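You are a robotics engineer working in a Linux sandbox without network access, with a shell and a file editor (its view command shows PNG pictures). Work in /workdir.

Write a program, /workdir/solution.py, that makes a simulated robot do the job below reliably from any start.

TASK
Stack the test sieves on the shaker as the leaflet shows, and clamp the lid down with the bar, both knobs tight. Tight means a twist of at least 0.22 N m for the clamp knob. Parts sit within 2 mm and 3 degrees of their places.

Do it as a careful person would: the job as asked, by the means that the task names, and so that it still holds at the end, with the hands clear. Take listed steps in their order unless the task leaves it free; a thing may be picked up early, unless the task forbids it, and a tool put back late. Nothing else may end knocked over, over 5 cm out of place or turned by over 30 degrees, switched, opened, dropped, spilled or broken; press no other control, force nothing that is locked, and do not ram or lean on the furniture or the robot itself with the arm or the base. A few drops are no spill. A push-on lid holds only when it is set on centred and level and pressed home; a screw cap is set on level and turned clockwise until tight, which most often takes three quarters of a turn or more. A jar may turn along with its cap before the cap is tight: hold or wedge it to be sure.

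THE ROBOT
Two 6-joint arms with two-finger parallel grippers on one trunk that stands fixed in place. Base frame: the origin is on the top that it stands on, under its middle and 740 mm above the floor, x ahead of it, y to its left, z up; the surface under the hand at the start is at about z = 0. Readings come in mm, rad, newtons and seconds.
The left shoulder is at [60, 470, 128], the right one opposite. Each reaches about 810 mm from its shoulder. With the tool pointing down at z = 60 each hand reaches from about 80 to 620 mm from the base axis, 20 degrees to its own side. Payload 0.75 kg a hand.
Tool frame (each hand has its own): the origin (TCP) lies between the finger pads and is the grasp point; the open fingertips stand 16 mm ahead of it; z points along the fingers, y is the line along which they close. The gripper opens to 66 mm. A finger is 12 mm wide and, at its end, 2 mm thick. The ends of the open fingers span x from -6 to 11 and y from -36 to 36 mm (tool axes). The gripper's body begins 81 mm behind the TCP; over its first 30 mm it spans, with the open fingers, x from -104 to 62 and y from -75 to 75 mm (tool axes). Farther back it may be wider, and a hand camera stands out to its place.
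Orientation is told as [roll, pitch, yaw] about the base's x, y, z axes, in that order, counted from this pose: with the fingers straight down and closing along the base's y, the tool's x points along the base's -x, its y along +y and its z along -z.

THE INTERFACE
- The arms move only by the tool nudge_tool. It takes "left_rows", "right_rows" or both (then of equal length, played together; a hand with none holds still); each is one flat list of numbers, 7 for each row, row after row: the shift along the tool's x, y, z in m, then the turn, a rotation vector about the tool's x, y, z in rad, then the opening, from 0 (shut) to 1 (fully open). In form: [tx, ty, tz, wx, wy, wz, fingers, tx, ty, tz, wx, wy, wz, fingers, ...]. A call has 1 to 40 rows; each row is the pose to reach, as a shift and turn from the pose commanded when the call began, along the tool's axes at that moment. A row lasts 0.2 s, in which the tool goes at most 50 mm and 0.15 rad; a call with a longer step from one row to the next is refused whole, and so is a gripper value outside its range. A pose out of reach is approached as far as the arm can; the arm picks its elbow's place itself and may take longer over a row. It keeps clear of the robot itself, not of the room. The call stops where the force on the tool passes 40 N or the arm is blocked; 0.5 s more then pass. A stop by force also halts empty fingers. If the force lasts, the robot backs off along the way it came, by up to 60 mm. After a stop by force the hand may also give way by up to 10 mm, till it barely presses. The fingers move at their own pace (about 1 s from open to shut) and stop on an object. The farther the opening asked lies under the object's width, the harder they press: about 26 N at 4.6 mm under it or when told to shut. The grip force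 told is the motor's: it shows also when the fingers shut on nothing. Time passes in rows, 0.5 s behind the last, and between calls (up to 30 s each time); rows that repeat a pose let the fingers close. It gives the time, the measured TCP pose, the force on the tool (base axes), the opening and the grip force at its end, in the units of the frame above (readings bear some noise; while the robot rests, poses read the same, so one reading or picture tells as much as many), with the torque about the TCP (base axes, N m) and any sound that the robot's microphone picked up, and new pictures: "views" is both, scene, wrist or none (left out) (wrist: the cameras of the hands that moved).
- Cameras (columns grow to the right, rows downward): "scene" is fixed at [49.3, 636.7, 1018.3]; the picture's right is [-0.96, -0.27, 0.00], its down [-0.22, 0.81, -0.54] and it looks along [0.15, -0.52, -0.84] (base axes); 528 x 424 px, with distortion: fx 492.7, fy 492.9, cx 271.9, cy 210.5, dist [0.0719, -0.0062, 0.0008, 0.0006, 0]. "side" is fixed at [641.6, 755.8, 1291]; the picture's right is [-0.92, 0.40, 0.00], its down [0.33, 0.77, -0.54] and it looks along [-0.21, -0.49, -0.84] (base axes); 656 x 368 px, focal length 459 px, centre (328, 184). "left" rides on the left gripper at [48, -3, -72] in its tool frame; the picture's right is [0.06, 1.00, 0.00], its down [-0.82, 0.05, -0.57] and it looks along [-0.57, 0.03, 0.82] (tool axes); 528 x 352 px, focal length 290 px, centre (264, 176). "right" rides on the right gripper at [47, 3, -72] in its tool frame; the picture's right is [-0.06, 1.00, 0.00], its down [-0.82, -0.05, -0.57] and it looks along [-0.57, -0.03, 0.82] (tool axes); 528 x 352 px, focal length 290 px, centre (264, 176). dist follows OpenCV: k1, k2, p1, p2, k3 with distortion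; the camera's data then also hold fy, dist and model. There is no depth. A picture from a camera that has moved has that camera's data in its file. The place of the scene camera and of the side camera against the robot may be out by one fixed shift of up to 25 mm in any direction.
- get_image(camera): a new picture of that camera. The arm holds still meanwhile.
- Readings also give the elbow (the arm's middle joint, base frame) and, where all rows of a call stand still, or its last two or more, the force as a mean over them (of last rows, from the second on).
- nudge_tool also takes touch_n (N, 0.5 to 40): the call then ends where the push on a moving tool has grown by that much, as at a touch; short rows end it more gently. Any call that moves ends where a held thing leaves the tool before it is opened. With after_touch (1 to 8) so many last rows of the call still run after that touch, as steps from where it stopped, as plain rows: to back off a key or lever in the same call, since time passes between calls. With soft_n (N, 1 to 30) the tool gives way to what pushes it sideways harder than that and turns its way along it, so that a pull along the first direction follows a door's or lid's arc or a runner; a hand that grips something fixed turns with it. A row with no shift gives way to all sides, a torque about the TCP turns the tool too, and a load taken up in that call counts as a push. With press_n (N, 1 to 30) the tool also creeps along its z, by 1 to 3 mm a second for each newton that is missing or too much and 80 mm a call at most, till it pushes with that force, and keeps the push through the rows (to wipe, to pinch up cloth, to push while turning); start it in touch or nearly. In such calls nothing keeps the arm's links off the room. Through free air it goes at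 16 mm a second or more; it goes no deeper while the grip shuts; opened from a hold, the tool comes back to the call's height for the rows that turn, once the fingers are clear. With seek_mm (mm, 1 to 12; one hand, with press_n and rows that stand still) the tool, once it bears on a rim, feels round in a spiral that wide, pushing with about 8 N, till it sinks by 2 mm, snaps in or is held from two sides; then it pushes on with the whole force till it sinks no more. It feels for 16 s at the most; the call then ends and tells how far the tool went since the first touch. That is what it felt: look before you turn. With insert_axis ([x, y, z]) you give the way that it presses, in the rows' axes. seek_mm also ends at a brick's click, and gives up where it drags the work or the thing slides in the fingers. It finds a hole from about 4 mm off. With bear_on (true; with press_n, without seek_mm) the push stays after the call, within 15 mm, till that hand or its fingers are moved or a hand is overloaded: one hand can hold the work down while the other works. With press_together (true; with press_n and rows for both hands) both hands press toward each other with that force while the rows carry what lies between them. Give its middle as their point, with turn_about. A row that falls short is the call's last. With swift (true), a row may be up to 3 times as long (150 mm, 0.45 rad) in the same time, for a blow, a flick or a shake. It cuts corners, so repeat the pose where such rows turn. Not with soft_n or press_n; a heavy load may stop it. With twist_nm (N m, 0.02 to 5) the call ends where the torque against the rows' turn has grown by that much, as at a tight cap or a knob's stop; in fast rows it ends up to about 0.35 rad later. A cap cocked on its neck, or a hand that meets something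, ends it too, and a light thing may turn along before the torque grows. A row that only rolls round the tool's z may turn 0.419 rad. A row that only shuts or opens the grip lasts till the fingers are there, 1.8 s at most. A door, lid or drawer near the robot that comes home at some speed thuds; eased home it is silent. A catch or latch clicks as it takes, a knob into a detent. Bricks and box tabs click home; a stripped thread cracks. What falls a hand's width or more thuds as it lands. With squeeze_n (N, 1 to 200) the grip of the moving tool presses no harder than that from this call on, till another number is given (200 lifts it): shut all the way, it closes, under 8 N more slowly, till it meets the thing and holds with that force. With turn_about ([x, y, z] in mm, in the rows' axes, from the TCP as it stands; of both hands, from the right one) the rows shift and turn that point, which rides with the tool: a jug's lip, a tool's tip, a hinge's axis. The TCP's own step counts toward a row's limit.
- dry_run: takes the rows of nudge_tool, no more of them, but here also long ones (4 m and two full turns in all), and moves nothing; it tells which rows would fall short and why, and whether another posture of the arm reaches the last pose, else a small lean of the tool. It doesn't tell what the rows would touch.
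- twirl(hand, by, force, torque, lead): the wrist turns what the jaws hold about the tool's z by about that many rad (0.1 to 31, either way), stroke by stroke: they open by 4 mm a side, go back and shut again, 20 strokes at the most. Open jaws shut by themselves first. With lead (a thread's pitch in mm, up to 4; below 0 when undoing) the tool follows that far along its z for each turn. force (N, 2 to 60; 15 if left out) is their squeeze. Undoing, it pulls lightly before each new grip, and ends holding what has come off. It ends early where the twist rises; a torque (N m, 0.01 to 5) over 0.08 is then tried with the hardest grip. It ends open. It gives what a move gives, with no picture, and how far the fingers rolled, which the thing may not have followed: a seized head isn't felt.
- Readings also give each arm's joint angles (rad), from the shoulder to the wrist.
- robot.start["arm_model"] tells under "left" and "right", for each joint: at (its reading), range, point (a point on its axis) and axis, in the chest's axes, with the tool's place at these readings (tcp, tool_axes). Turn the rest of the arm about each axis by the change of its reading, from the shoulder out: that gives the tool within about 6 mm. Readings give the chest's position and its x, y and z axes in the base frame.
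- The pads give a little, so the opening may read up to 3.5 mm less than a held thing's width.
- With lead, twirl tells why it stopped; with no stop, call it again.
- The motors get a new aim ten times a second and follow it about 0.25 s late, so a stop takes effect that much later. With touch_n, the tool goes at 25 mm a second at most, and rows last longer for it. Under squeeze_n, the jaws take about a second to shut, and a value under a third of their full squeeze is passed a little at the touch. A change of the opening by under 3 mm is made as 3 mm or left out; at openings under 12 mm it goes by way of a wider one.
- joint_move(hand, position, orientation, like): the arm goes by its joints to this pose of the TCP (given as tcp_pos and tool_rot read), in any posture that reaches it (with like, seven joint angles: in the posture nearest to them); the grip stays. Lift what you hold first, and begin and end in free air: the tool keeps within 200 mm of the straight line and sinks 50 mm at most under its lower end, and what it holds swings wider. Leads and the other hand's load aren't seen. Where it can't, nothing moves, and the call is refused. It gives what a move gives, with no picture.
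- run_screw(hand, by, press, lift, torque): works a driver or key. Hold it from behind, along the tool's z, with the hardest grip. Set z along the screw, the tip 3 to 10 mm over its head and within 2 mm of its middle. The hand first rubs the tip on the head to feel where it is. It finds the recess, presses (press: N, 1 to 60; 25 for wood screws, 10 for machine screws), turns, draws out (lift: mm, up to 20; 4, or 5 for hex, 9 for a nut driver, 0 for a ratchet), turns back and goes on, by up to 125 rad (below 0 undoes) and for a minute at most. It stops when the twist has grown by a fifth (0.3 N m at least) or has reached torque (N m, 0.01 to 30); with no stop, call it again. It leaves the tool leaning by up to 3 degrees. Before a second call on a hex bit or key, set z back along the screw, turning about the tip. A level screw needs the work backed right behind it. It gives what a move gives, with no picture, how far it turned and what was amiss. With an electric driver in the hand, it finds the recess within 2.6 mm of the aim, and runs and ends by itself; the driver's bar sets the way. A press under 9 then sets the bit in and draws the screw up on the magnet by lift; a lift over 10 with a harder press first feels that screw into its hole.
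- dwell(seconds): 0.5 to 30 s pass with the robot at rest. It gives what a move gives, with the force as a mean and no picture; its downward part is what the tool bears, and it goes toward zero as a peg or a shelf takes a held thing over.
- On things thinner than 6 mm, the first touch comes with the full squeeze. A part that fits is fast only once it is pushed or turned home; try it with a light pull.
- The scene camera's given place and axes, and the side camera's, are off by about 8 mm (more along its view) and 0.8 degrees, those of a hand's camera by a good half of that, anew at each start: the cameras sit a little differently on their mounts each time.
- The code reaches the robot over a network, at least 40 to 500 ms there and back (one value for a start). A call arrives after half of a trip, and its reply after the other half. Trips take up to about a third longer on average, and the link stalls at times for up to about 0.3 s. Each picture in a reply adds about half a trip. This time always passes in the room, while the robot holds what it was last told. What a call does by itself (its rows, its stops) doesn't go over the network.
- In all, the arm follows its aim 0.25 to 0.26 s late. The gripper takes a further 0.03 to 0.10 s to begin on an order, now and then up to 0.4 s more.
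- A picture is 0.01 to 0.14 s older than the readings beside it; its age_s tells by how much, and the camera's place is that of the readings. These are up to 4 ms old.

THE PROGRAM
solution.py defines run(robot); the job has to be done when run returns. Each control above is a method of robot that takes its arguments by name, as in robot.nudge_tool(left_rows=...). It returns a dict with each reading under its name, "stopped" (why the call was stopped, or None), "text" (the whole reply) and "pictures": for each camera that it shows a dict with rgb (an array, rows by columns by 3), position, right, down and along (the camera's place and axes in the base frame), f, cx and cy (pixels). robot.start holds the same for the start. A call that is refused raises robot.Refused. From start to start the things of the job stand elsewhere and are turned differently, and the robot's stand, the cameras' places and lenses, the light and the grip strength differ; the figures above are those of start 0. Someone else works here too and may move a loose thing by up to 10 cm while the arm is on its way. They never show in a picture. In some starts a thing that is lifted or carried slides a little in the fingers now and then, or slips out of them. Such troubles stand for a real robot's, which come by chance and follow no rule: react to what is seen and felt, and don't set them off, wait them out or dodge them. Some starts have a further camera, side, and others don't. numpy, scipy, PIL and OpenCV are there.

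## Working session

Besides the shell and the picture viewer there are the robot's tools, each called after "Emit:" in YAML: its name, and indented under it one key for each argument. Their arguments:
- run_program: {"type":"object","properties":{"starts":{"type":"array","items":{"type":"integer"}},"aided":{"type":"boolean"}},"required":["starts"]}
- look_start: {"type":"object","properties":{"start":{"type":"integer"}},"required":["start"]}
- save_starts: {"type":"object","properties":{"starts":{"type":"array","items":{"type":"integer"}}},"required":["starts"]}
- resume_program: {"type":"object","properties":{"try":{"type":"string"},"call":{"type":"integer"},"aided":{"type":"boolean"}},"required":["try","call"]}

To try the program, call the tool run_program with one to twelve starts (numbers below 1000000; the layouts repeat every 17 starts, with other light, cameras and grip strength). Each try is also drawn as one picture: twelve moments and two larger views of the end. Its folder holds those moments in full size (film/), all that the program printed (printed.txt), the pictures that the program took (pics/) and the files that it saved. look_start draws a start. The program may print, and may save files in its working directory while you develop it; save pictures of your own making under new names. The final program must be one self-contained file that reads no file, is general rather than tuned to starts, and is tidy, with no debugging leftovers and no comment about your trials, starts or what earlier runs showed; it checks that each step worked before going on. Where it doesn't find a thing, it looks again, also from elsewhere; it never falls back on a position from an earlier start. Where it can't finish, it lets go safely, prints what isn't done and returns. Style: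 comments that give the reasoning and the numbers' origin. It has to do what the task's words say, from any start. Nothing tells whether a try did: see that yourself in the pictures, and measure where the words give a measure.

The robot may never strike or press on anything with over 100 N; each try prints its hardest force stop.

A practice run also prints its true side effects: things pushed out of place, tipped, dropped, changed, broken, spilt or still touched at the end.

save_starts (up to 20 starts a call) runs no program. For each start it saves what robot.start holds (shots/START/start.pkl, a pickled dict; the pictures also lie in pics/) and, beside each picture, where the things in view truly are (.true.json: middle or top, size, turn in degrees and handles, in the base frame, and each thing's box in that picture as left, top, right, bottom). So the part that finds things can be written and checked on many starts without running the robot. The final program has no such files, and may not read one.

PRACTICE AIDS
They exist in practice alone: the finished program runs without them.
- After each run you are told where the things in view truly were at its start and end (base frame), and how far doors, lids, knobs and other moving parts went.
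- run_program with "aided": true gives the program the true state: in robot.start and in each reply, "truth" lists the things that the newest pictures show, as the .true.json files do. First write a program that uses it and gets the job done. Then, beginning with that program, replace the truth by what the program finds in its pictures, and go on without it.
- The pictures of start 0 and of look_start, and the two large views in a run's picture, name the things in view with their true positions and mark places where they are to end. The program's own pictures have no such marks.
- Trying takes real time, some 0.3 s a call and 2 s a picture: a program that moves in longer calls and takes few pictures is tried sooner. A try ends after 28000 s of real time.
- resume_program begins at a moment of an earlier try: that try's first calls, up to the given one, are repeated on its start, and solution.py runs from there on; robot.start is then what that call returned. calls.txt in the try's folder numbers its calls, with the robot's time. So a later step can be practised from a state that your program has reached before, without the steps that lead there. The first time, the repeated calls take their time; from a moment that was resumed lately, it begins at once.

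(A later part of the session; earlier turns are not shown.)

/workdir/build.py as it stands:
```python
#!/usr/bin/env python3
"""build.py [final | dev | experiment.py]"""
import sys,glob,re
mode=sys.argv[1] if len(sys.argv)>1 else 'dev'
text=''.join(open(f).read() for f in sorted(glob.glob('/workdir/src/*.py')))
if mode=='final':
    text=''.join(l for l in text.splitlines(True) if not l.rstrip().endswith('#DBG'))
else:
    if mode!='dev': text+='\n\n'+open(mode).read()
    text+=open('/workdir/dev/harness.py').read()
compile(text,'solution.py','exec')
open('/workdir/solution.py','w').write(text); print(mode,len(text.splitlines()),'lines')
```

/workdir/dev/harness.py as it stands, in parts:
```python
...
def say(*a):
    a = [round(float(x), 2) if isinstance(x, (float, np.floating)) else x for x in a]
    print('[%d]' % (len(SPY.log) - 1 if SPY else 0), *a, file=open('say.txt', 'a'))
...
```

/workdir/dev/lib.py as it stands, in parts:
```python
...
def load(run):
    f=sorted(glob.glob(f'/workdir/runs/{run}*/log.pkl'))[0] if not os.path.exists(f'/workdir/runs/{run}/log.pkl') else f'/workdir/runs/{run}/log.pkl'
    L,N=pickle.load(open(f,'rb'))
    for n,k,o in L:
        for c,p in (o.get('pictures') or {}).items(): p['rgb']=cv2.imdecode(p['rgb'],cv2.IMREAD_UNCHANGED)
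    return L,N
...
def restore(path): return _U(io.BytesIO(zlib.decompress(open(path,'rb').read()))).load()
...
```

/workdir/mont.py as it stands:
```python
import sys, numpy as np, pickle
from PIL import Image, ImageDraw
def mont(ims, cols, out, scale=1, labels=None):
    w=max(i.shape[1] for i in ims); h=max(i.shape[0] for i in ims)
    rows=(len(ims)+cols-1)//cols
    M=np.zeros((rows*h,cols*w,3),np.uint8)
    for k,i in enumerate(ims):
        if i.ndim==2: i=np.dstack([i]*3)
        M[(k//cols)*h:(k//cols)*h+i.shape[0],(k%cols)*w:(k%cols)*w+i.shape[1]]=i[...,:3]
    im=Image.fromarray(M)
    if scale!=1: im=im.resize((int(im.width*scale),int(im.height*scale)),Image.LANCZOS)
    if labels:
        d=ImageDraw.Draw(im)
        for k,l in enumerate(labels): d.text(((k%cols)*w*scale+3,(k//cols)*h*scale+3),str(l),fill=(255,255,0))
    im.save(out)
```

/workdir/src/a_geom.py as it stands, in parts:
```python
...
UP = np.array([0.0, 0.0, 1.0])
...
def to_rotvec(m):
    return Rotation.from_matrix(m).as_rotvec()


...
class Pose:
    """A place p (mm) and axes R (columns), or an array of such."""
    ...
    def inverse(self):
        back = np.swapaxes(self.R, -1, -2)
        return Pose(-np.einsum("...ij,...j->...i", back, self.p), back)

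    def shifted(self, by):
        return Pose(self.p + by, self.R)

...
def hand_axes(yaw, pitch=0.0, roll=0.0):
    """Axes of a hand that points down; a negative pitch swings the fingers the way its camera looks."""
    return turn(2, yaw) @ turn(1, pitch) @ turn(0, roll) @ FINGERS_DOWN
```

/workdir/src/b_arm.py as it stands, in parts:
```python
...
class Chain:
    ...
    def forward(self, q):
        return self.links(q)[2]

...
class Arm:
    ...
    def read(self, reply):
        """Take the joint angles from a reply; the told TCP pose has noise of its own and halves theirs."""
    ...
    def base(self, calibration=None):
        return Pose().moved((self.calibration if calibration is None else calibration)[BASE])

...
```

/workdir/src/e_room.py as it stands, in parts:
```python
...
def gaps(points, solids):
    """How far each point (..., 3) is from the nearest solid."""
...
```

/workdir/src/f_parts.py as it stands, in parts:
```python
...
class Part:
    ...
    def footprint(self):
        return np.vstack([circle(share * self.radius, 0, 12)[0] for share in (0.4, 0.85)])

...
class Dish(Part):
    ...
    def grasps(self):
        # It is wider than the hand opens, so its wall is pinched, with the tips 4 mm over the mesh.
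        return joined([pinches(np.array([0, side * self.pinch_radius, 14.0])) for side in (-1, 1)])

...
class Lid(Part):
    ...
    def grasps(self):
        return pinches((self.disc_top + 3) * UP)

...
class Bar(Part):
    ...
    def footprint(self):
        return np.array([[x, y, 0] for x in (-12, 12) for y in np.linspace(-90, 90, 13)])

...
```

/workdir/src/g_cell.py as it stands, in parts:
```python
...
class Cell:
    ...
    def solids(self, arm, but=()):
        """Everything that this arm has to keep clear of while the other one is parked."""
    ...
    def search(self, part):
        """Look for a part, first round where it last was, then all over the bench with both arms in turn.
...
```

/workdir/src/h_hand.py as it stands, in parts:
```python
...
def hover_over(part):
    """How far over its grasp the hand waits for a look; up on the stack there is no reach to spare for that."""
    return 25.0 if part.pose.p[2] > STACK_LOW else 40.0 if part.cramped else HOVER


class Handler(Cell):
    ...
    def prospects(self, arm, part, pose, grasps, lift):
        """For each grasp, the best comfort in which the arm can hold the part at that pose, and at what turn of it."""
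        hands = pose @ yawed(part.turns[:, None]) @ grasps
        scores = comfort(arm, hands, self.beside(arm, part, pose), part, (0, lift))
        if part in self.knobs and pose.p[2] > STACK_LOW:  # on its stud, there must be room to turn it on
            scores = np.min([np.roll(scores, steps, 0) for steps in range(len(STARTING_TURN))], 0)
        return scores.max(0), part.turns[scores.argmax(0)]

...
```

```bash
cd /workdir; cat > tmp/r1.py <<'E'
import pickle,re,numpy as np
np.set_printoptions(precision=2,suppress=True,linewidth=220)
O=pickle.load(open('runs/046_start76/dry.pkl','rb'))
print(O[0][4][:900]); 
ws=np.r_[[.9]*4,np.arange(1.0,2.6,0.05)]
R=[]
for n,q,r,z,t in O:
    m=re.search(r'row (\d+)',t)
    R.append((n,round(r),z,q,ws[int(m.group(1))-1] if m else 9, re.sub(r'short by.*','',t[m.start():m.start()+90]) if m else t[:60]))
for x in sorted(R,key=lambda x:(x[0],x[2],x[1]))[::2]: print(*x)
E
python tmp/r1.py
```

```text
left hand would fall short: row 12, 13, 14, 15, 16, 17, 18, 19, 20, 21, 22, 23, 24, 25, 26, 27, 28, 29, 30, 31, 32, 33, 34, 35, 36 (row 12: the arm would meet the robot's body; short by 3.0 mm and 0.0 rad; no clear posture reaches the last pose from here)
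left 235 15 [ 1.04 -0.06  2.46 -0.22  0.82 -1.06] 1.4000000000000004 row 13, 14, 15, 16, 17, 18, 19, 20, 21, 22, 23, 24, 25, 26, 27, 28, 29, 30, 31, 32, 33, 34
left 265 15 [0.84 0.19 2.15 0.08 1.15 0.17] 1.4000000000000004 row 13, 14, 15, 16, 17, 18, 19, 20, 21, 22, 23, 24, 25, 26, 27, 28, 29, 30, 31, 32, 33, 34
left 286 15 [0.79 0.01 2.36 0.25 0.72 1.74] 1.4000000000000004 row 13, 14, 15, 16, 17, 18, 19, 20, 21, 22, 23, 24, 25, 26, 27, 28, 29, 30, 31, 32, 33, 34
left 299 15 [ 0.8  -0.06  2.49  0.39  0.42  2.33] 1.4000000000000004 row 13, 14, 15, 16, 17, 18, 19, 20, 21, 22, 23, 24, 25, 26, 27, 28, 29, 30, 31, 32, 33, 34
left 448 15 [0.78 0.77 1.2  0.28 1.63 0.53] 1.4000000000000004 row 13, 14, 15, 16, 17, 18, 19, 20, 21, 22, 23, 24, 25, 26, 27, 28, 29, 30, 31, 32, 33, 34
left 504 15 [ 0.96  0.9   0.89 -0.14  1.67 -0.42] 1.3500000000000003 row 12, 13, 14, 15, 16, 17, 18, 19, 20, 21, 22, 23, 24, 25, 26, 27, 28, 29, 30, 31, 32, 33
left 519 15 [ 0.97  0.71  1.22 -0.18  1.24 -1.4 ] 1.3500000000000003 row 12, 13, 14, 15, 16, 17, 18, 19, 20, 21, 22, 23, 24, 25, 26, 27, 28, 29, 30, 31, 32, 33
left 215 80 [ 0.9  -0.34  2.44 -0.    1.04 -2.64] 1.3000000000000003 row 11, 12, 13, 14, 15, 16, 17, 18, 19, 20, 21, 22, 23, 24, 25, 26, 27, 28, 29, 30, 31, 32
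left 234 80 [ 0.79 -0.35  2.46  0.17  0.93 -0.96] 1.4000000000000004 row 13, 14, 15, 16, 17, 18, 19, 20, 21, 22, 23, 24, 25, 26, 27, 28, 29, 30, 31, 32, 33, 34
left 251 80 [ 1.01  0.12  2.03 -0.14  1.49 -0.23] 1.4000000000000004 row 13, 14, 15, 16, 17, 18, 19, 20, 21, 22, 23, 24, 25, 26, 27, 28, 29, 30, 31, 32, 33, 34
left 261 80 [ 0.9  -0.18  2.29 -0.    1.03  2.23] 1.4000000000000004 row 13, 14, 15, 16, 17, 18, 19, 20, 21, 22, 23, 24, 25, 26, 27, 28, 29, 30, 31, 32, 33, 34
left 269 80 [ 0.95  0.07  2.05 -0.06  1.37 -0.16] 1.4000000000000004 row 13, 14, 15, 16, 17, 18, 19, 20, 21, 22, 23, 24, 25, 26, 27, 28, 29, 30, 31, 32, 33, 34
left 343 80 [ 0.92  0.28  1.74 -0.04  1.46 -0.11] 1.3500000000000003 row 12, 13, 14, 15, 16, 17, 18, 19, 20, 21, 22, 23, 24, 25, 26, 27, 28, 29, 30, 31, 32, 33
left 360 80 [0.83 0.32 1.69 0.13 1.46 0.36] 1.3500000000000003 row 12, 13, 14, 15, 16, 17, 18, 19, 20, 21, 22, 23, 24, 25, 26, 27, 28, 29, 30, 31, 32, 33
left 372 80 [ 0.8  -0.08  2.29  0.4   0.47  2.46] 1.3500000000000003 row 12, 13, 14, 15, 16, 17, 18, 19, 20, 21, 22, 23, 24, 25, 26, 27, 28, 29, 30, 31, 32, 33
left 418 80 [ 1.    0.61  1.26 -0.21  1.75 -0.41] 1.3500000000000003 row 12, 13, 14, 15, 16, 17, 18, 19, 20, 21, 22, 23, 24, 25, 26, 27, 28, 29, 30, 31, 32, 33
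left 442 80 [ 1.01  0.53  1.35 -0.24  1.53 -0.72] 1.3500000000000003 row 12, 13, 14, 15, 16, 17, 18, 19, 20, 21, 22, 23, 24, 25, 26, 27, 28, 29, 30, 31, 32, 33
left 465 80 [ 1.1   0.33  1.72 -0.6   0.98  1.52] 1.3500000000000003 row 12, 13, 14, 15, 16, 17, 18, 19, 20, 21, 22, 23, 24, 25, 26, 27, 28, 29, 30, 31, 32, 33
left 478 80 [ 0.97  0.53  1.32 -0.16  1.38  2.05] 1.3500000000000003 row 12, 13, 14, 15, 16, 17, 18, 19, 20, 21, 22, 23, 24, 25, 26, 27, 28, 29, 30, 31, 32, 33
left 503 80 [ 0.94  0.47  1.42 -0.1   1.11  0.61] 1.3500000000000003 row 12, 13, 14, 15, 16, 17, 18, 19, 20, 21, 22, 23, 24, 25, 26, 27, 28, 29, 30, 31, 32, 33
left 213 200 [ 0.98 -0.14  1.92 -0.09  1.88 -0.18] 1.3500000000000003 row 12, 13, 14, 15, 16, 17, 18, 19, 20, 21, 22, 23, 24, 25, 26, 27, 28, 29, 30, 31, 32, 33
left 238 200 [ 1.11 -0.58  2.23 -0.26  1.25 -2.29] 1.3500000000000003 row 12, 13, 14, 15, 16, 17, 18, 19, 20, 21, 22, 23, 24, 25, 26, 27, 28, 29, 30, 31, 32, 33
left 254 200 [ 0.87 -0.23  1.92  0.04  1.62 -2.93] 1.0 row 5, 6, 7, 8, 9, 10, 11, 12, 13, 14, 15, 16, 17, 18, 19, 20, 21, 22, 23, 24, 25, 26, 27,
left 283 200 [ 0.86 -0.02  1.73  0.06  1.78  0.17] 1.3500000000000003 row 12, 13, 14, 15, 16, 17, 18, 19, 20, 21, 22, 23, 24, 25, 26, 27, 28, 29, 30, 31, 32, 33
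left 304 200 [ 0.95  0.16  1.56 -0.09  1.95  2.97] 1.3500000000000003 row 12, 13, 14, 15, 16, 17, 18, 19, 20, 21, 22, 23, 24, 25, 26, 27, 28, 29, 30, 31, 32, 33
left 337 200 [ 0.82 -0.    1.68  0.14  1.57 -2.25] 1.3500000000000003 row 12, 13, 14, 15, 16, 17, 18, 19, 20, 21, 22, 23, 24, 25, 26, 27, 28, 29, 30, 31, 32, 33
left 358 200 [ 0.62 -0.02  1.77  0.53  1.44 -1.72] 1.3500000000000003 row 12, 13, 14, 15, 16, 17, 18, 19, 20, 21, 22, 23, 24, 25, 26, 27, 28, 29, 30, 31, 32, 33
left 402 200 [ 0.88  0.27  1.32  0.03  1.72 -2.95] 1.0 row 5, 6, 7, 8, 9, 10, 11, 12, 13, 14, 15, 16, 17, 18, 19, 20, 21, 22, 23, 24, 25, 26, 27,
left 421 200 [ 0.76  0.08  1.6   0.31  1.29 -1.1 ] 1.3500000000000003 row 12, 13, 14, 15, 16, 17, 18, 19, 20, 21, 22, 23, 24, 25, 26, 27, 28, 29, 30, 31, 32, 33
left 443 200 [ 0.94  0.41  1.11 -0.08  1.78  2.65] 1.3500000000000003 row 12, 13, 14, 15, 16, 17, 18, 19, 20, 21, 22, 23, 24, 25, 26, 27, 28, 29, 30, 31, 32, 33
left 469 200 [0.87 0.15 1.52 0.07 1.13 2.94] 1.3500000000000003 row 12, 13, 14, 15, 16, 17, 18, 19, 20, 21, 22, 23, 24, 25, 26, 27, 28, 29, 30, 31, 32, 33
left 209 300 [ 1.01 -0.68  1.95 -0.12  1.54  0.34] 1.3500000000000003 row 12, 13, 14, 15, 16, 17, 18, 19, 20, 21, 22, 23, 24, 25, 26, 27, 28, 29, 30, 31, 32, 33
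left 263 300 [ 0.9  -0.18  1.54 -0.01  1.96 -0.04] 1.3500000000000003 row 12, 13, 14, 15, 16, 17, 18, 19, 20, 21, 22, 23, 24, 25, 26, 27, 28, 29, 30, 31, 32, 33
left 288 300 [ 0.9  -0.21  1.56 -0.    1.79  0.92] 1.3500000000000003 row 12, 13, 14, 15, 16, 17, 18, 19, 20, 21, 22, 23, 24, 25, 26, 27, 28, 29, 30, 31, 32, 33
left 319 300 [ 0.7  -0.05  1.43  0.34  1.89  1.25] 1.3500000000000003 row 12, 13, 14, 15, 16, 17, 18, 19, 20, 21, 22, 23, 24, 25, 26, 27, 28, 29, 30, 31, 32, 33
left 345 300 [ 0.9  -0.02  1.35 -0.    1.81 -0.61] 1.3500000000000003 row 12, 13, 14, 15, 16, 17, 18, 19, 20, 21, 22, 23, 24, 25, 26, 27, 28, 29, 30, 31, 32, 33
left 390 300 [0.82 0.07 1.25 0.16 1.74 2.09] 1.3500000000000003 row 12, 13, 14, 15, 16, 17, 18, 19, 20, 21, 22, 23, 24, 25, 26, 27, 28, 29, 30, 31, 32, 33
left 423 300 [ 0.9   0.28  0.95 -0.    1.91 -0.78] 1.3500000000000003 row 12, 13, 14, 15, 16, 17, 18, 19, 20, 21, 22, 23, 24, 25, 26, 27, 28, 29, 30, 31, 32, 33
left 446 300 [ 1.11  0.14  1.24 -0.47  1.53 -2.04] 1.3500000000000003 row 12, 13, 14, 15, 16, 17, 18, 19, 20, 21, 22, 23, 24, 25, 26, 27, 28, 29, 30, 31, 32, 33
left 471 300 [ 0.9   0.57  0.47 -0.    2.1   1.47] 1.3500000000000003 row 12, 13, 14, 15, 16, 17, 18, 19, 20, 21, 22, 23, 24, 25, 26, 27, 28, 29, 30, 31, 32, 33
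right 251 15 [0.84 0.04 2.33 0.09 0.94 0.38] 1.3500000000000003 row 12, 13, 14, 15, 16, 17, 18, 19, 20, 21, 22, 23, 24, 25, 26, 27, 28, 29, 30, 31, 32, 33
right 253 15 [ 1.16  0.2   2.21 -0.37  1.17  2.64] 1.4000000000000004 row 13, 14, 15, 16, 17, 18, 19, 20, 21, 22, 23, 24, 25, 26, 27, 28, 29, 30, 31, 32, 33, 34
right 323 15 [0.9  0.14 2.17 0.   0.83 2.63] 1.3500000000000003 row 12, 13, 14, 15, 16, 17, 18, 19, 20, 21, 22, 23, 24, 25, 26, 27, 28, 29, 30, 31, 32, 33
right 340 15 [ 0.9   0.1   2.24 -0.    0.63  0.01] 1.3500000000000003 row 12, 13, 14, 15, 16, 17, 18, 19, 20, 21, 22, 23, 24, 25, 26, 27, 28, 29, 30, 31, 32, 33
right 392 15 [0.81 0.34 1.87 0.21 0.97 1.27] 1.3500000000000003 row 12, 13, 14, 15, 16, 17, 18, 19, 20, 21, 22, 23, 24, 25, 26, 27, 28, 29, 30, 31, 32, 33
right 408 15 [ 0.92  0.46  1.66 -0.04  1.19  2.96] 1.3500000000000003 row 12, 13, 14, 15, 16, 17, 18, 19, 20, 21, 22, 23, 24, 25, 26, 27, 28, 29, 30, 31, 32, 33
right 460 15 [ 0.69  0.44  1.8   0.68  0.84 -1.69] 0.9 row 4, 5, 6, 7, 8, 9, 10, 11, 12, 13, 14, 15, 16, 17, 18, 19, 20, 21, 22, 23, 24, 25, 26, 
right 483 15 [0.88 0.41 1.8  0.1  0.6  2.91] 1.3500000000000003 row 12, 13, 14, 15, 16, 17, 18, 19, 20, 21, 22, 23, 24, 25, 26, 27, 28, 29, 30, 31, 32, 33
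right 208 80 [ 0.83 -0.25  2.37  0.08  1.18 -2.74] 0.9 row 3, 4, 5, 6, 7, 8, 9, 10, 11, 12, 13, 14, 15, 16, 17, 18, 19, 20, 21, 22, 23, 24, 25, 2
right 220 80 [ 0.79 -0.24  2.36  0.14  1.14 -2.4 ] 0.9 row 3, 4, 5, 6, 7, 8, 9, 10, 11, 12, 13, 14, 15, 16, 17, 18, 19, 20, 21, 22, 23, 24, 25, 2
right 287 80 [ 0.79 -0.06  2.17  0.18  1.11 -2.1 ] 0.9 row 3, 4, 5, 6, 7, 8, 9, 10, 11, 12, 13, 14, 15, 16, 17, 18, 19, 20, 21, 22, 23, 24, 25, 2
right 306 80 [ 1.12 -0.07  2.22 -0.42  0.99  1.69] 1.3500000000000003 row 12, 13, 14, 15, 16, 17, 18, 19, 20, 21, 22, 23, 24, 25, 26, 27, 28, 29, 30, 31, 32, 33
right 317 80 [ 0.9  -0.01  2.1   0.    1.05 -0.88] 0.9 row 4, 5, 6, 7, 8, 9, 10, 11, 12, 13, 14, 15, 16, 17, 18, 19, 20, 21, 22, 23, 24, 25, 26, 
right 355 80 [ 1.15 -0.02  2.22 -0.66  0.78 -1.65] 0.9 row 3, 4, 5, 6, 7, 8, 9, 10, 11, 12, 13, 14, 15, 16, 17, 18, 19, 20, 21, 22, 23, 24, 25, 2
right 367 80 [ 0.95  0.47  1.5  -0.1   1.69 -0.19] 1.3500000000000003 row 12, 13, 14, 15, 16, 17, 18, 19, 20, 21, 22, 23, 24, 25, 26, 27, 28, 29, 30, 31, 32, 33
right 421 80 [0.76 0.09 2.07 0.54 0.61 2.13] 1.3500000000000003 row 12, 13, 14, 15, 16, 17, 18, 19, 20, 21, 22, 23, 24, 25, 26, 27, 28, 29, 30, 31, 32, 33
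right 430 80 [ 1.06  0.32  1.69 -0.38  1.15  1.69] 1.3500000000000003 row 12, 13, 14, 15, 16, 17, 18, 19, 20, 21, 22, 23, 24, 25, 26, 27, 28, 29, 30, 31, 32, 33
right 449 80 [ 0.86  0.48  1.39  0.08  1.42 -2.68] 0.9 row 3, 4, 5, 6, 7, 8, 9, 10, 11, 12, 13, 14, 15, 16, 17, 18, 19, 20, 21, 22, 23, 24, 25, 2
right 480 80 [0.82 0.32 1.69 0.26 0.86 2.4 ] 1.3500000000000003 row 12, 13, 14, 15, 16, 17, 18, 19, 20, 21, 22, 23, 24, 25, 26, 27, 28, 29, 30, 31, 32, 33
right 509 80 [0.78 0.69 1.06 0.32 1.54 1.13] 1.3500000000000003 row 12, 13, 14, 15, 16, 17, 18, 19, 20, 21, 22, 23, 24, 25, 26, 27, 28, 29, 30, 31, 32, 33
right 520 80 [ 0.96  0.56  1.26 -0.16  1.23 -2.09] 0.9 row 3, 4, 5, 6, 7, 8, 9, 10, 11, 12, 13, 14, 15, 16, 17, 18, 19, 20, 21, 22, 23, 24, 25, 2
right 206 200 [ 1.23 -0.51  2.18 -0.35  1.52 -1.4 ] 0.9 row 4, 5, 6, 7, 8, 9, 10, 11, 12, 13, 14, 15, 16, 17, 18, 19, 20, 21, 22, 23, 24, 25, 26, 
right 252 200 [ 1.11 -0.51  2.19 -0.28  1.25  0.93] 1.3500000000000003 row 12, 13, 14, 15, 16, 17, 18, 19, 20, 21, 22, 23, 24, 25, 26, 27, 28, 29, 30, 31, 32, 33
right 265 200 [ 1.03 -0.3   1.99 -0.17  1.48 -1.42] 0.9 row 4, 5, 6, 7, 8, 9, 10, 11, 12, 13, 14, 15, 16, 17, 18, 19, 20, 21, 22, 23, 24, 25, 26, 
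right 289 200 [ 0.93 -0.34  2.02 -0.04  1.29 -2.92] 0.9 row 3, 4, 5, 6, 7, 8, 9, 10, 11, 12, 13, 14, 15, 16, 17, 18, 19, 20, 21, 22, 23, 24, 25, 2
right 322 200 [ 0.85 -0.43  2.18  0.1   0.88  2.95] 1.3500000000000003 row 12, 13, 14, 15, 16, 17, 18, 19, 20, 21, 22, 23, 24, 25, 26, 27, 28, 29, 30, 31, 32, 33
right 370 200 [ 1.04 -0.11  1.83 -0.29  1.21 -2.19] 0.9 row 3, 4, 5, 6, 7, 8, 9, 10, 11, 12, 13, 14, 15, 16, 17, 18, 19, 20, 21, 22, 23, 24, 25, 2
right 414 200 [ 0.97  0.26  1.34 -0.14  1.65  2.18] 1.3500000000000003 row 12, 13, 14, 15, 16, 17, 18, 19, 20, 21, 22, 23, 24, 25, 26, 27, 28, 29, 30, 31, 32, 33
right 432 200 [ 0.94  0.14  1.49 -0.08  1.35  0.48] 1.3500000000000003 row 12, 13, 14, 15, 16, 17, 18, 19, 20, 21, 22, 23, 24, 25, 26, 27, 28, 29, 30, 31, 32, 33
right 211 300 [ 1.04 -0.4   1.74 -0.15  1.9  -1.  ] 0.9 row 4, 5, 6, 7, 8, 9, 10, 11, 12, 13, 14, 15, 16, 17, 18, 19, 20, 21, 22, 23, 24, 25, 26, 
right 224 300 [ 0.71 -0.74  2.03  0.22  1.38 -0.43] 1.3000000000000003 row 11, 12, 13, 14, 15, 16, 17, 18, 19, 20, 21, 22, 23, 24, 25, 26, 27, 28, 29, 30, 31, 32
right 260 300 [ 0.64 -0.31  1.69  0.35  1.8   1.5 ] 1.3500000000000003 row 12, 13, 14, 15, 16, 17, 18, 19, 20, 21, 22, 23, 24, 25, 26, 27, 28, 29, 30, 31, 32, 33
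right 302 300 [ 0.87 -0.28  1.63  0.05  1.62 -0.27] 1.3500000000000003 row 12, 13, 14, 15, 16, 17, 18, 19, 20, 21, 22, 23, 24, 25, 26, 27, 28, 29, 30, 31, 32, 33
right 316 300 [ 0.93  0.11  1.24 -0.06  2.14  2.98] 1.3500000000000003 row 12, 13, 14, 15, 16, 17, 18, 19, 20, 21, 22, 23, 24, 25, 26, 27, 28, 29, 30, 31, 32, 33
right 380 300 [ 1.13  0.25  1.09 -0.5   2.04  1.95] 1.3500000000000003 row 12, 13, 14, 15, 16, 17, 18, 19, 20, 21, 22, 23, 24, 25, 26, 27, 28, 29, 30, 31, 32, 33
right 402 300 [ 1.04  0.33  0.92 -0.33  2.07 -1.1 ] 0.9 row 4, 5, 6, 7, 8, 9, 10, 11, 12, 13, 14, 15, 16, 17, 18, 19, 20, 21, 22, 23, 24, 25, 26, 
right 407 300 [ 0.98  0.25  1.01 -0.18  1.93 -1.31] 0.9 row 4, 5, 6, 7, 8, 9, 10, 11, 12, 13, 14, 15, 16, 17, 18, 19, 20, 21, 22, 23, 24, 25, 26, 
right 439 300 [ 0.9   0.35  0.84  0.    1.95 -1.92] 0.9 row 3, 4, 5, 6, 7, 8, 9, 10, 11, 12, 13, 14, 15, 16, 17, 18, 19, 20, 21, 22, 23, 24, 25, 2
right 453 300 [ 0.94  0.28  0.97 -0.09  1.75  0.51] 1.3500000000000003 row 12, 13, 14, 15, 16, 17, 18, 19, 20, 21, 22, 23, 24, 25, 26, 27, 28, 29, 30, 31, 32, 33
right 499 300 [ 0.7   0.59  0.54  0.57  1.94 -1.32] 0.9 row 4, 5, 6, 7, 8, 9, 10, 11, 12, 13, 14, 15, 16, 17, 18, 19, 20, 21, 22, 23, 24, 25, 26, 
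```

```bash
cd /workdir; cat > dev/e15.py <<'E'
def run(robot):
    job = restore('/workdir/runs/045_start76/ckpt_128.z'); JOB.append(job)
    for a in job.arms: a.read(robot.start)
    import re
    arm = job.arms[0]; ch = arm.chain
    for p in ([75, 27, 60], [94, 34, 60], [140, 51, 60], [190, 68, 60], [0, 135, 100], [-28, 175, 100], [-28, 175, 300], [60, 200, 100], [100, 200, 100], [-150, 250, 100], [-250, 470, 100], [60, 800, 100], [-100, 750, 100]):
        for yaw in (-1.57, 0):
            pose = Pose(p, hand_axes(yaw)); q = ch.inverse(pose)
            path = [arm.q + t * (q - arm.q) for t in (.25, .5, .75, 1)]
            poses = ch.forward(arm.q).inverse() @ ch.forward(np.array(path))
            rows = np.c_[poses.p / 1000, to_rotvec(poses.R), np.ones(len(path))]
            try: o = robot.dry_run(**{arm.name + '_rows': rows.ravel().tolist()})
            except robot.Refused as e: o = {'text': 'REF ' + str(e)}
            say(p, yaw, q, o['text'])
    for p in ([0, 175, 200], [60, 200, 200]):
        try:
            o = robot.joint_move(hand='left', position=p, orientation=[0, 0, -1.57]); say(o['text'])
        except robot.Refused as e: say('REF', e)
E
./build.py dev/e15.py
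```

```text
dev/e15.py 2249 lines
```

Emit:
resume_program:
  try: "045_start76"
  call: 129

```text
start 76: the program ran to its end; ended at 379 s after 28 calls; force stops 0; side effects: none; picture: runs/047_start76/film.png
truly, at the start (base frame, mm): sieve pan middle [234.0, -182.0, 14.0], turned -1.0 degrees; test sieve middle [68.0, 146.0, 14.0], turned -173.0 degrees; test sieve middle [185.0, -295.0, 14.0], turned -156.0 degrees; test sieve middle [395.0, 206.0, 14.0], turned 3.0 degrees; test sieve middle [110.0, -132.0, 14.0], turned -85.0 degrees; test sieve middle [205.0, 387.0, 14.0], turned -62.0 degrees; test sieve middle [202.0, 153.0, 14.0], turned -4.0 degrees; sieve lid middle [230.0, -415.0, 13.0], turned -10.0 degrees; clamp bar middle [408.0, -216.0, 15.0], turned -95.0 degrees; clamp knob middle [405.0, -57.0, 10.0], turned 40.0 degrees; clamp knob middle [309.0, 239.0, 10.0], turned 85.0 degrees; bar rest middle [417.0, -330.0, 7.0], turned -93.0 degrees; leaflet middle [592.0, -99.0, 133.0], turned -93.0 degrees
truly, at the end (base frame, mm): sieve pan middle [278.0, -30.0, 56.0], turned 141.0 degrees; test sieve middle [-28.0, 137.0, 14.0], turned -170.0 degrees; test sieve middle [185.0, -295.0, 14.0], turned -156.0 degrees; test sieve middle [395.0, 206.0, 14.0], turned 3.0 degrees; test sieve middle [110.0, -132.0, 14.0], turned -85.0 degrees; test sieve middle [205.0, 387.0, 14.0], turned -62.0 degrees; test sieve middle [202.0, 153.0, 14.0], turned -4.0 degrees; sieve lid middle [230.0, -415.0, 13.0], turned -10.0 degrees; clamp bar middle [408.0, -216.0, 15.0], turned -95.0 degrees; clamp knob middle [405.0, -57.0, 10.0], turned 40.0 degrees; clamp knob middle [309.0, 239.0, 10.0], turned 85.0 degrees; bar rest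 middle [417.0, -330.0, 7.0], turned -93.0 degrees; sealed pellet jar middle [608.0, -590.0, 63.0], turned -85.0 degrees; sealed pellet jar middle [588.0, -690.0, 63.0], turned -84.0 degrees
```

```bash
cd /workdir; cat runs/047_start76/say.txt | cut -c1-420
```

```text
[1] [75, 27, 60] -1.57 [ 1.54  0.39  1.6  -0.    1.15 -0.03] left hand would fall short: row 4 (row 4: the arm would meet the robot's body; short by 98.0 mm and 0.105 rad; no clear posture reaches the last pose from here; it does with the tool turned by [0.0, 0.524, 0.0] rad about the base axes)
[2] [75, 27, 60] 0 [ 1.54  0.39  1.6  -0.    1.15  1.54] left hand would fall short: row 4 (row 4: the arm would meet the robot's body; short by 98.0 mm and 0.105 rad; no clear posture reaches the last pose from here; it does with the tool turned by [-0.367, 0.367, 0.0] rad about the base axes)
[3] [94, 34, 60] -1.57 [ 1.49  0.37  1.63 -0.    1.14 -0.08] left hand would fall short: row 4 (row 4: the arm would meet the robot's body; short by 74.0 mm and 0.087 rad; no clear posture reaches the last pose from here; it does with the tool turned by [0.0, 0.524, 0.0] rad about the base axes)
[4] [94, 34, 60] 0 [ 1.49  0.37  1.63 -0.    1.14  1.49] left hand would fall short: row 4 (row 4: the arm would meet the robot's body; short by 74.0 mm and 0.087 rad; no clear posture reaches the last pose from here; it does with the tool turned by [-0.367, 0.367, 0.0] rad about the base axes)
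[5] [140, 51, 60] -1.57 [ 1.38  0.34  1.68 -0.    1.12 -0.19] left hand would fall short: row 4 (row 4: the arm would meet the robot's body; short by 20.0 mm and 0.017 rad; no clear posture reaches the last pose from here; it does with the tool turned by [0.0, 0.262, 0.0] rad about the base axes)
[6] [140, 51, 60] 0 [ 1.38  0.34  1.68 -0.    1.12  1.38] left hand would fall short: row 4 (row 4: the arm would meet the robot's body; short by 20.0 mm and 0.017 rad; no clear posture reaches the last pose from here; it does with the tool turned by [-0.192, 0.192, 0.0] rad about the base axes)
[7]    !! dry_run None [('every row is in reach', '')]
[7] [190, 68, 60] -1.57 [ 1.26  0.33  1.7  -0.    1.11 -0.31] every row is in reach
[8]    !! dry_run None [('every row is in reach', '')]
[8] [190, 68, 60] 0 [ 1.26  0.33  1.7  -0.    1.11  1.26] every row is in reach
[9] [0, 135, 100] -1.57 [ 1.75  0.03  1.98 -0.    1.14  0.18] left hand would fall short: row 4 (row 4: the arm would meet the robot's body; short by 147.0 mm and 0.175 rad; no clear posture reaches the last pose from here)
[10] [0, 135, 100] 0 [ 1.75  0.03  1.98 -0.    1.14  1.75] left hand would fall short: row 4 (row 4: the arm would meet the robot's body; short by 147.0 mm and 0.175 rad; no clear posture reaches the last pose from here)
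[11] [-28, 175, 100] -1.57 [ 1.86 -0.07  2.1  -0.    1.12  0.29] left hand would fall short: row 3, 4 (row 3: the arm would meet the robot's body; short by 20.0 mm and 0.017 rad; no clear posture reaches the last pose from here)
[12] [-28, 175, 100] 0 [ 1.86 -0.07  2.1  -0.    1.12  1.86] left hand would fall short: row 3, 4 (row 3: the arm would meet the robot's body; short by 20.0 mm and 0.017 rad; no clear posture reaches the last pose from here)
[13] [-28, 175, 300] -1.57 [ 1.86 -0.15  1.5  -0.    1.79  0.29] left hand would fall short: row 3, 4 (row 3: the arm would meet the robot's body; short by 22.0 mm and 0.035 rad; no clear posture reaches the last pose from here)
[14] [-28, 175, 300] 0 [ 1.86 -0.15  1.5  -0.    1.79  1.86] left hand would fall short: row 3, 4 (row 3: the arm would meet the robot's body; short by 22.0 mm and 0.035 rad; no clear posture reaches the last pose from here)
[15] [60, 200, 100] -1.57 [ 1.57 -0.19  2.23 -0.    1.11  0.  ] left hand would fall short: row 4 (row 4: the arm would meet the robot's body; short by 70.0 mm and 0.122 rad; no clear posture reaches the last pose from here; it does with the tool turned by [0.0, 0.524, 0.0] rad about the base axes)
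[16] [60, 200, 100] 0 [ 1.57 -0.19  2.23 -0.    1.11  1.57] left hand would fall short: row 4 (row 4: the arm would meet the robot's body; short by 70.0 mm and 0.122 rad; no clear posture reaches the last pose from here; it does with the tool turned by [-0.367, 0.367, 0.0] rad about the base axes)
[17] [100, 200, 100] -1.57 [ 1.42 -0.18  2.22 -0.    1.11 -0.15] left hand would fall short: row 4 (row 4: the arm would meet the robot's body; short by 27.0 mm and 0.052 rad; no clear posture reaches the last pose from here; it does with the tool turned by [0.0, 0.262, 0.0] rad about the base axes)
[18] [100, 200, 100] 0 [ 1.42 -0.18  2.22 -0.    1.11  1.42] left hand would fall short: row 4 (row 4: the arm would meet the robot's body; short by 27.0 mm and 0.052 rad; no clear posture reaches the last pose from here; it does with the tool turned by [-0.192, 0.192, 0.0] rad about the base axes)
[19] [-150, 250, 100] -1.57 [ 2.33 -0.08  2.11 -0.    1.11  0.76] left hand would fall short: row 3, 4 (row 3: the arm would meet the robot's body; short by 131.0 mm and 0.14 rad; no clear posture reaches the last pose from here)
[20] [-150, 250, 100] 0 [ 2.33 -0.08  2.11 -0.    1.11  2.33] left hand would fall short: row 3, 4 (row 3: the arm would meet the robot's body; short by 131.0 mm and 0.14 rad; no clear posture reaches the last pose from here)
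[21] [-250, 470, 100] -1.57 [-3.14 -0.06  2.09 -0.    1.12  1.57] left hand would fall short: row 2, 3, 4 (row 2: the arm would meet the robot's body; short by 131.0 mm and 0.785 rad; no clear posture reaches the last pose from here)
[22] [-250, 470, 100] 0 [-3.14 -0.06  2.09 -0.    1.12 -3.14] left hand would fall short: row 2, 3, 4 (row 2: the arm would meet the robot's body; short by 130.0 mm and 0.105 rad; no clear posture reaches the last pose from here)
[23] [60, 800, 100] -1.57 [-1.57 -0.    2.01 -0.    1.13 -3.14] left hand would fall short: row 3, 4 (row 3: the arm would meet the robot's body; short by 16.0 mm and 0.017 rad; no clear posture reaches the last pose from here)
[24] [60, 800, 100] 0 [-1.57 -0.    2.01 -0.    1.13 -1.57] left hand would fall short: row 3, 4 (row 3: the arm would meet the robot's body; short by 16.0 mm and 0.017 rad; no clear posture reaches the last pose from here)
[25] [-100, 750, 100] -1.57 [-2.09 -0.02  2.04 -0.    1.12  2.62] left hand would fall short: row 3, 4 (row 3: the arm would meet the robot's body; short by 141.0 mm and 4.049 rad; no clear posture reaches the last pose from here)
[26] [-100, 750, 100] 0 [-2.09 -0.02  2.04 -0.    1.12 -2.09] left hand would fall short: row 3, 4 (row 3: the arm would meet the robot's body; short by 142.0 mm and 0.157 rad; no clear posture reaches the last pose from here)
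[26] REF it found no way there; nothing moved
[26] REF it found no way there; nothing moved
[26] cpu 0.09 time None
```

```bash
cd /workdir; for d in runs/0[2-4]*; do n=$(grep -c "   gone" $d/say.txt 2>/dev/null); l=$(wc -l < $d/calls.txt); if [ "$l" -gt 100 ]; then echo "$(basename $d) calls $l: $(grep -A6 -E "   gone" $d/say.txt | grep -E "gone|found" | head -4 | tr -s ' ' | cut -c1-60 | tr '\n' ';')"; fi; done | cut -c1-200; ls shots | head -30; ls shots/0
```

```text
020_start0 calls 320: 
021_start0 calls 409: 
021_start2 calls 395: 
021_start4 calls 331: 
021_start9 calls 250: [114] gone purple sieve;
022_start0 calls 621: 
023_start1 calls 643: 
023_start3 calls 372: [161] gone blue sieve;
023_start4 calls 531: 
023_start5 calls 643: 
023_start6 calls 394: 
023_start7 calls 667: 
023_start8 calls 379: 
023_start9 calls 410: 
024_start11 calls 641: 
024_start12 calls 564: 
024_start13 calls 669: 
024_start3 calls 764: [269] gone green sieve;
024_start6 calls 774: 
024_start8 calls 363: 
024_start9 calls 578: [115] gone purple sieve;
025_start0 calls 444: 
026_start19 calls 665: 
026_start20 calls 759: 
026_start25 calls 485: 
026_start26 calls 440: [268] gone bar;[407] gone knob;
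026_start27 calls 729: 
026_start32 calls 301: 
026_start33 calls 627: 
027_start17 calls 692: 
027_start18 calls 623: 
027_start21 calls 660: 
027_start22 calls 624: [111] gone purple sieve;
027_start25 calls 616: 
027_start26 calls 750: 
027_start31 calls 622: 
027_start32 calls 709: 
028_start37 calls 211: 
028_start38 calls 305: 
028_start41 calls 726: 
028_start44 calls 828: [202] gone blue sieve;
029_start32 calls 430: 
030_start32 calls 456: 
031_start32 calls 364: 
032_start46 calls 600: 
032_start47 calls 677: [261] gone orange sieve;
032_start48 calls 489: [252] gone orange sieve;
032_start49 calls 647: [160] gone blue sieve;
032_start50 calls 702: 
032_start54 calls 665: 
033_start48 calls 483: 
034_start48 calls 607: 
035_start51 calls 612: 
035_start52 calls 640: 
035_start53 calls 659: [229] gone green sieve;
035_start55 calls 670: [86] gone pan;
035_start56 calls 654: 
035_start65 calls 607: 
036_start56 calls 628: 
037_start57 calls 718: 
037_start58 calls 716: 
037_start59 calls 669: 
037_start60 calls 732: 
037_start61 calls 748: 
037_start62 calls 724: 
038_start62 calls 359: 
039_start61 calls 489: 
040_start57 calls 322: 
041_start61 calls 540: 
042_start62 calls 409: 
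043_start63 calls 686: [167] gone blue sieve;
043_start64 calls 706: 
043_start66 calls 648: 
043_start67 calls 701: [323] gone bar;[496] gone knob;[499] found knob [ 13.27 239.97 -0.45] 0.01;
043_start68 calls 664: 
043_start69 calls 632: 
044_start70 calls 636: 
044_start71 calls 730: 
044_start72 calls 699: [113] gone purple sieve;
044_start73 calls 735: 
044_start74 calls 748: [88] gone pan;
044_start75 calls 720: 
045_start76 calls 129: [107] gone purple sieve;
045_start77 calls 721: 
045_start78 calls 690: [95] gone pan;
045_start79 calls 658: 
045_start82 calls 673: [311] gone bar;
045_start90 calls 693: [209] gone red sieve;
046_start76 calls 289: 
047_start76 calls 155: 
0
1
10
11
12
13
14
15
16
2
3
4
5
6
7
8
9
pics
start.pklbash: runs/028_start34/calls.txt: No such file or directory
bash: [: : integer expected
bash: runs/028_start35/calls.txt: No such file or directory
bash: [: : integer expected
bash: runs/028_start36/calls.txt: No such file or directory
bash: [: : integer expected
bash: runs/028_start39/calls.txt: No such file or directory
bash: [: : integer expected
bash: runs/028_start40/calls.txt: No such file or directory
bash: [: : integer expected
bash: runs/028_start42/calls.txt: No such file or directory
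bash: [: : integer expected
bash: runs/028_start45/calls.txt: No such file or directory
bash: [: : integer expected
```

```bash
cd /workdir; cat > tmp/r2.py <<'E'
exec(open('/workdir/dev/lib.py').read())
import re
by={}
for d in sorted(glob.glob('runs/03[5-7]*')+glob.glob('runs/04[3-5]*')+glob.glob('runs/032*')):
    st=int(d.split('start')[1]); cks=sorted(glob.glob(d+'/ckpt_*.z'),key=lambda s:int(s.split('_')[-1][:-2]))
    if cks and 'checkpoint survey' in open(d+'/say.txt').read(): by[st%17]=cks[0]
print(len(by))
pickle.dump(by,open('tmp/by.pkl','wb'))
rng=np.random.default_rng(0)
tot=bad=0; B=[]
for lay in sorted(by):
    c=restore(by[lay]); base=c.arms[0].base().inverse(); line=[]
    for part in c.parts:
        home=part.pose; nb=n=0
        for k in range(24):
            a=k*2*np.pi/12+0.1*k; r=(65,95)[k%2]
            part.pose=home.shifted([r*np.cos(a),r*np.sin(a),0])
            if gaps(part.pose(part.footprint())+5*UP,c.solids(c.arms[0],but=[part])).min()<8: continue
            n+=1; ok=False
            for cr in (False,True):
                part.cramped=cr
                g=part.grasps()
                if max(c.prospects(arm,part,part.pose,g,hover_over(part))[0].max() for arm in c.arms)>0: ok=True; break
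            part.cramped=False
            if not ok: nb+=1; B.append((lay,part.name,*base(part.pose.p[None])[0,:2].round()))
        part.pose=home; tot+=nb/max(n,1); bad+=1
        if nb: line.append('%s(%d,%d) %d/%d'%(part.name[:6],*base(home.p[None])[0,:2],nb,n))
    print(lay,'; '.join(line),flush=True)
print(tot/bad)
pickle.dump(B,open('tmp/B.pkl','wb'))
E
time python tmp/r2.py
```

```text
17
0 yellow(111,-290) 2/15; red si(136,-73) 1/20
1 
2 orange(105,292) 2/13
3 purple(103,159) 2/20
4 bar(586,-388) 6/21
5 
6 purple(109,184) 2/24
7 yellow(124,-159) 1/24
8 purple(59,142) 6/16; red si(98,-135) 2/14
9 pan(95,-134) 2/15
10 yellow(90,-101) 3/19; knob(38,294) 8/12
11 pan(83,135) 4/19
12 
13 
14 bar(497,-364) 4/18; knob(93,183) 5/19
15 
16 yellow(128,135) 2/23
0.016612345492410103
real	1m6.523s
user	1m5.621s
sys	0m0.187s
```

```bash
cd /workdir; python - <<'E'
import pickle,numpy as np
for b in pickle.load(open('tmp/B.pkl','rb')):
    x,y=b[2:]; d=min(-(0.971*(x-60))-0.238*(abs(y)-470),1e9)
    print(b[0],b[1],int(x),int(y),'behind plane',int(d))
E
python -c "import scipy;print(scipy.__version__)"
```

```text
0 yellow sieve 16 -290 behind plane 85
0 yellow sieve 17 -286 behind plane 85
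0 red sieve 83 -35 behind plane 81
2 orange sieve 11 295 behind plane 89
2 orange sieve 11 299 behind plane 88
3 purple sieve 8 161 behind plane 124
3 purple sieve 8 165 behind plane 123
4 bar 663 -332 behind plane -552
4 bar 607 -327 behind plane -497
4 bar 666 -336 behind plane -556
4 bar 610 -328 behind plane -500
4 bar 668 -340 behind plane -559
4 bar 613 -329 behind plane -503
6 purple sieve 15 188 behind plane 110
6 purple sieve 15 192 behind plane 109
7 yellow sieve 30 -153 behind plane 104
8 purple sieve 8 182 behind plane 119
8 purple sieve -35 146 behind plane 169
8 purple sieve 5 106 behind plane 140
8 purple sieve 10 184 behind plane 116
8 purple sieve -35 150 behind plane 168
8 purple sieve 4 109 behind plane 140
8 red sieve 4 -132 behind plane 134
8 red sieve 4 -128 behind plane 135
9 pan 0 -131 behind plane 138
9 pan 1 -126 behind plane 139
10 yellow sieve -4 -101 behind plane 149
10 yellow sieve -4 -97 behind plane 150
10 yellow sieve 36 -137 behind plane 102
10 knob -14 333 behind plane 104
10 knob -57 295 behind plane 155
10 knob -15 257 behind plane 123
10 knob 8 205 behind plane 113
10 knob -12 336 behind plane 101
10 knob -57 300 behind plane 154
10 knob -16 260 behind plane 123
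10 knob 3 207 behind plane 117
11 pan -11 138 behind plane 147
11 pan 30 99 behind plane 117
11 pan -11 142 behind plane 147
11 pan 29 101 behind plane 117
14 bar 519 -304 behind plane -406
14 bar 522 -305 behind plane -409
14 bar 580 -318 behind plane -468
14 bar 525 -306 behind plane -412
14 knob -2 187 behind plane 127
14 knob 39 148 behind plane 97
14 knob -1 192 behind plane 125
14 knob 37 150 behind plane 98
14 knob 55 96 behind plane 93
16 yellow sieve 34 139 behind plane 104
16 yellow sieve 34 143 behind plane 103
1.16.1
```

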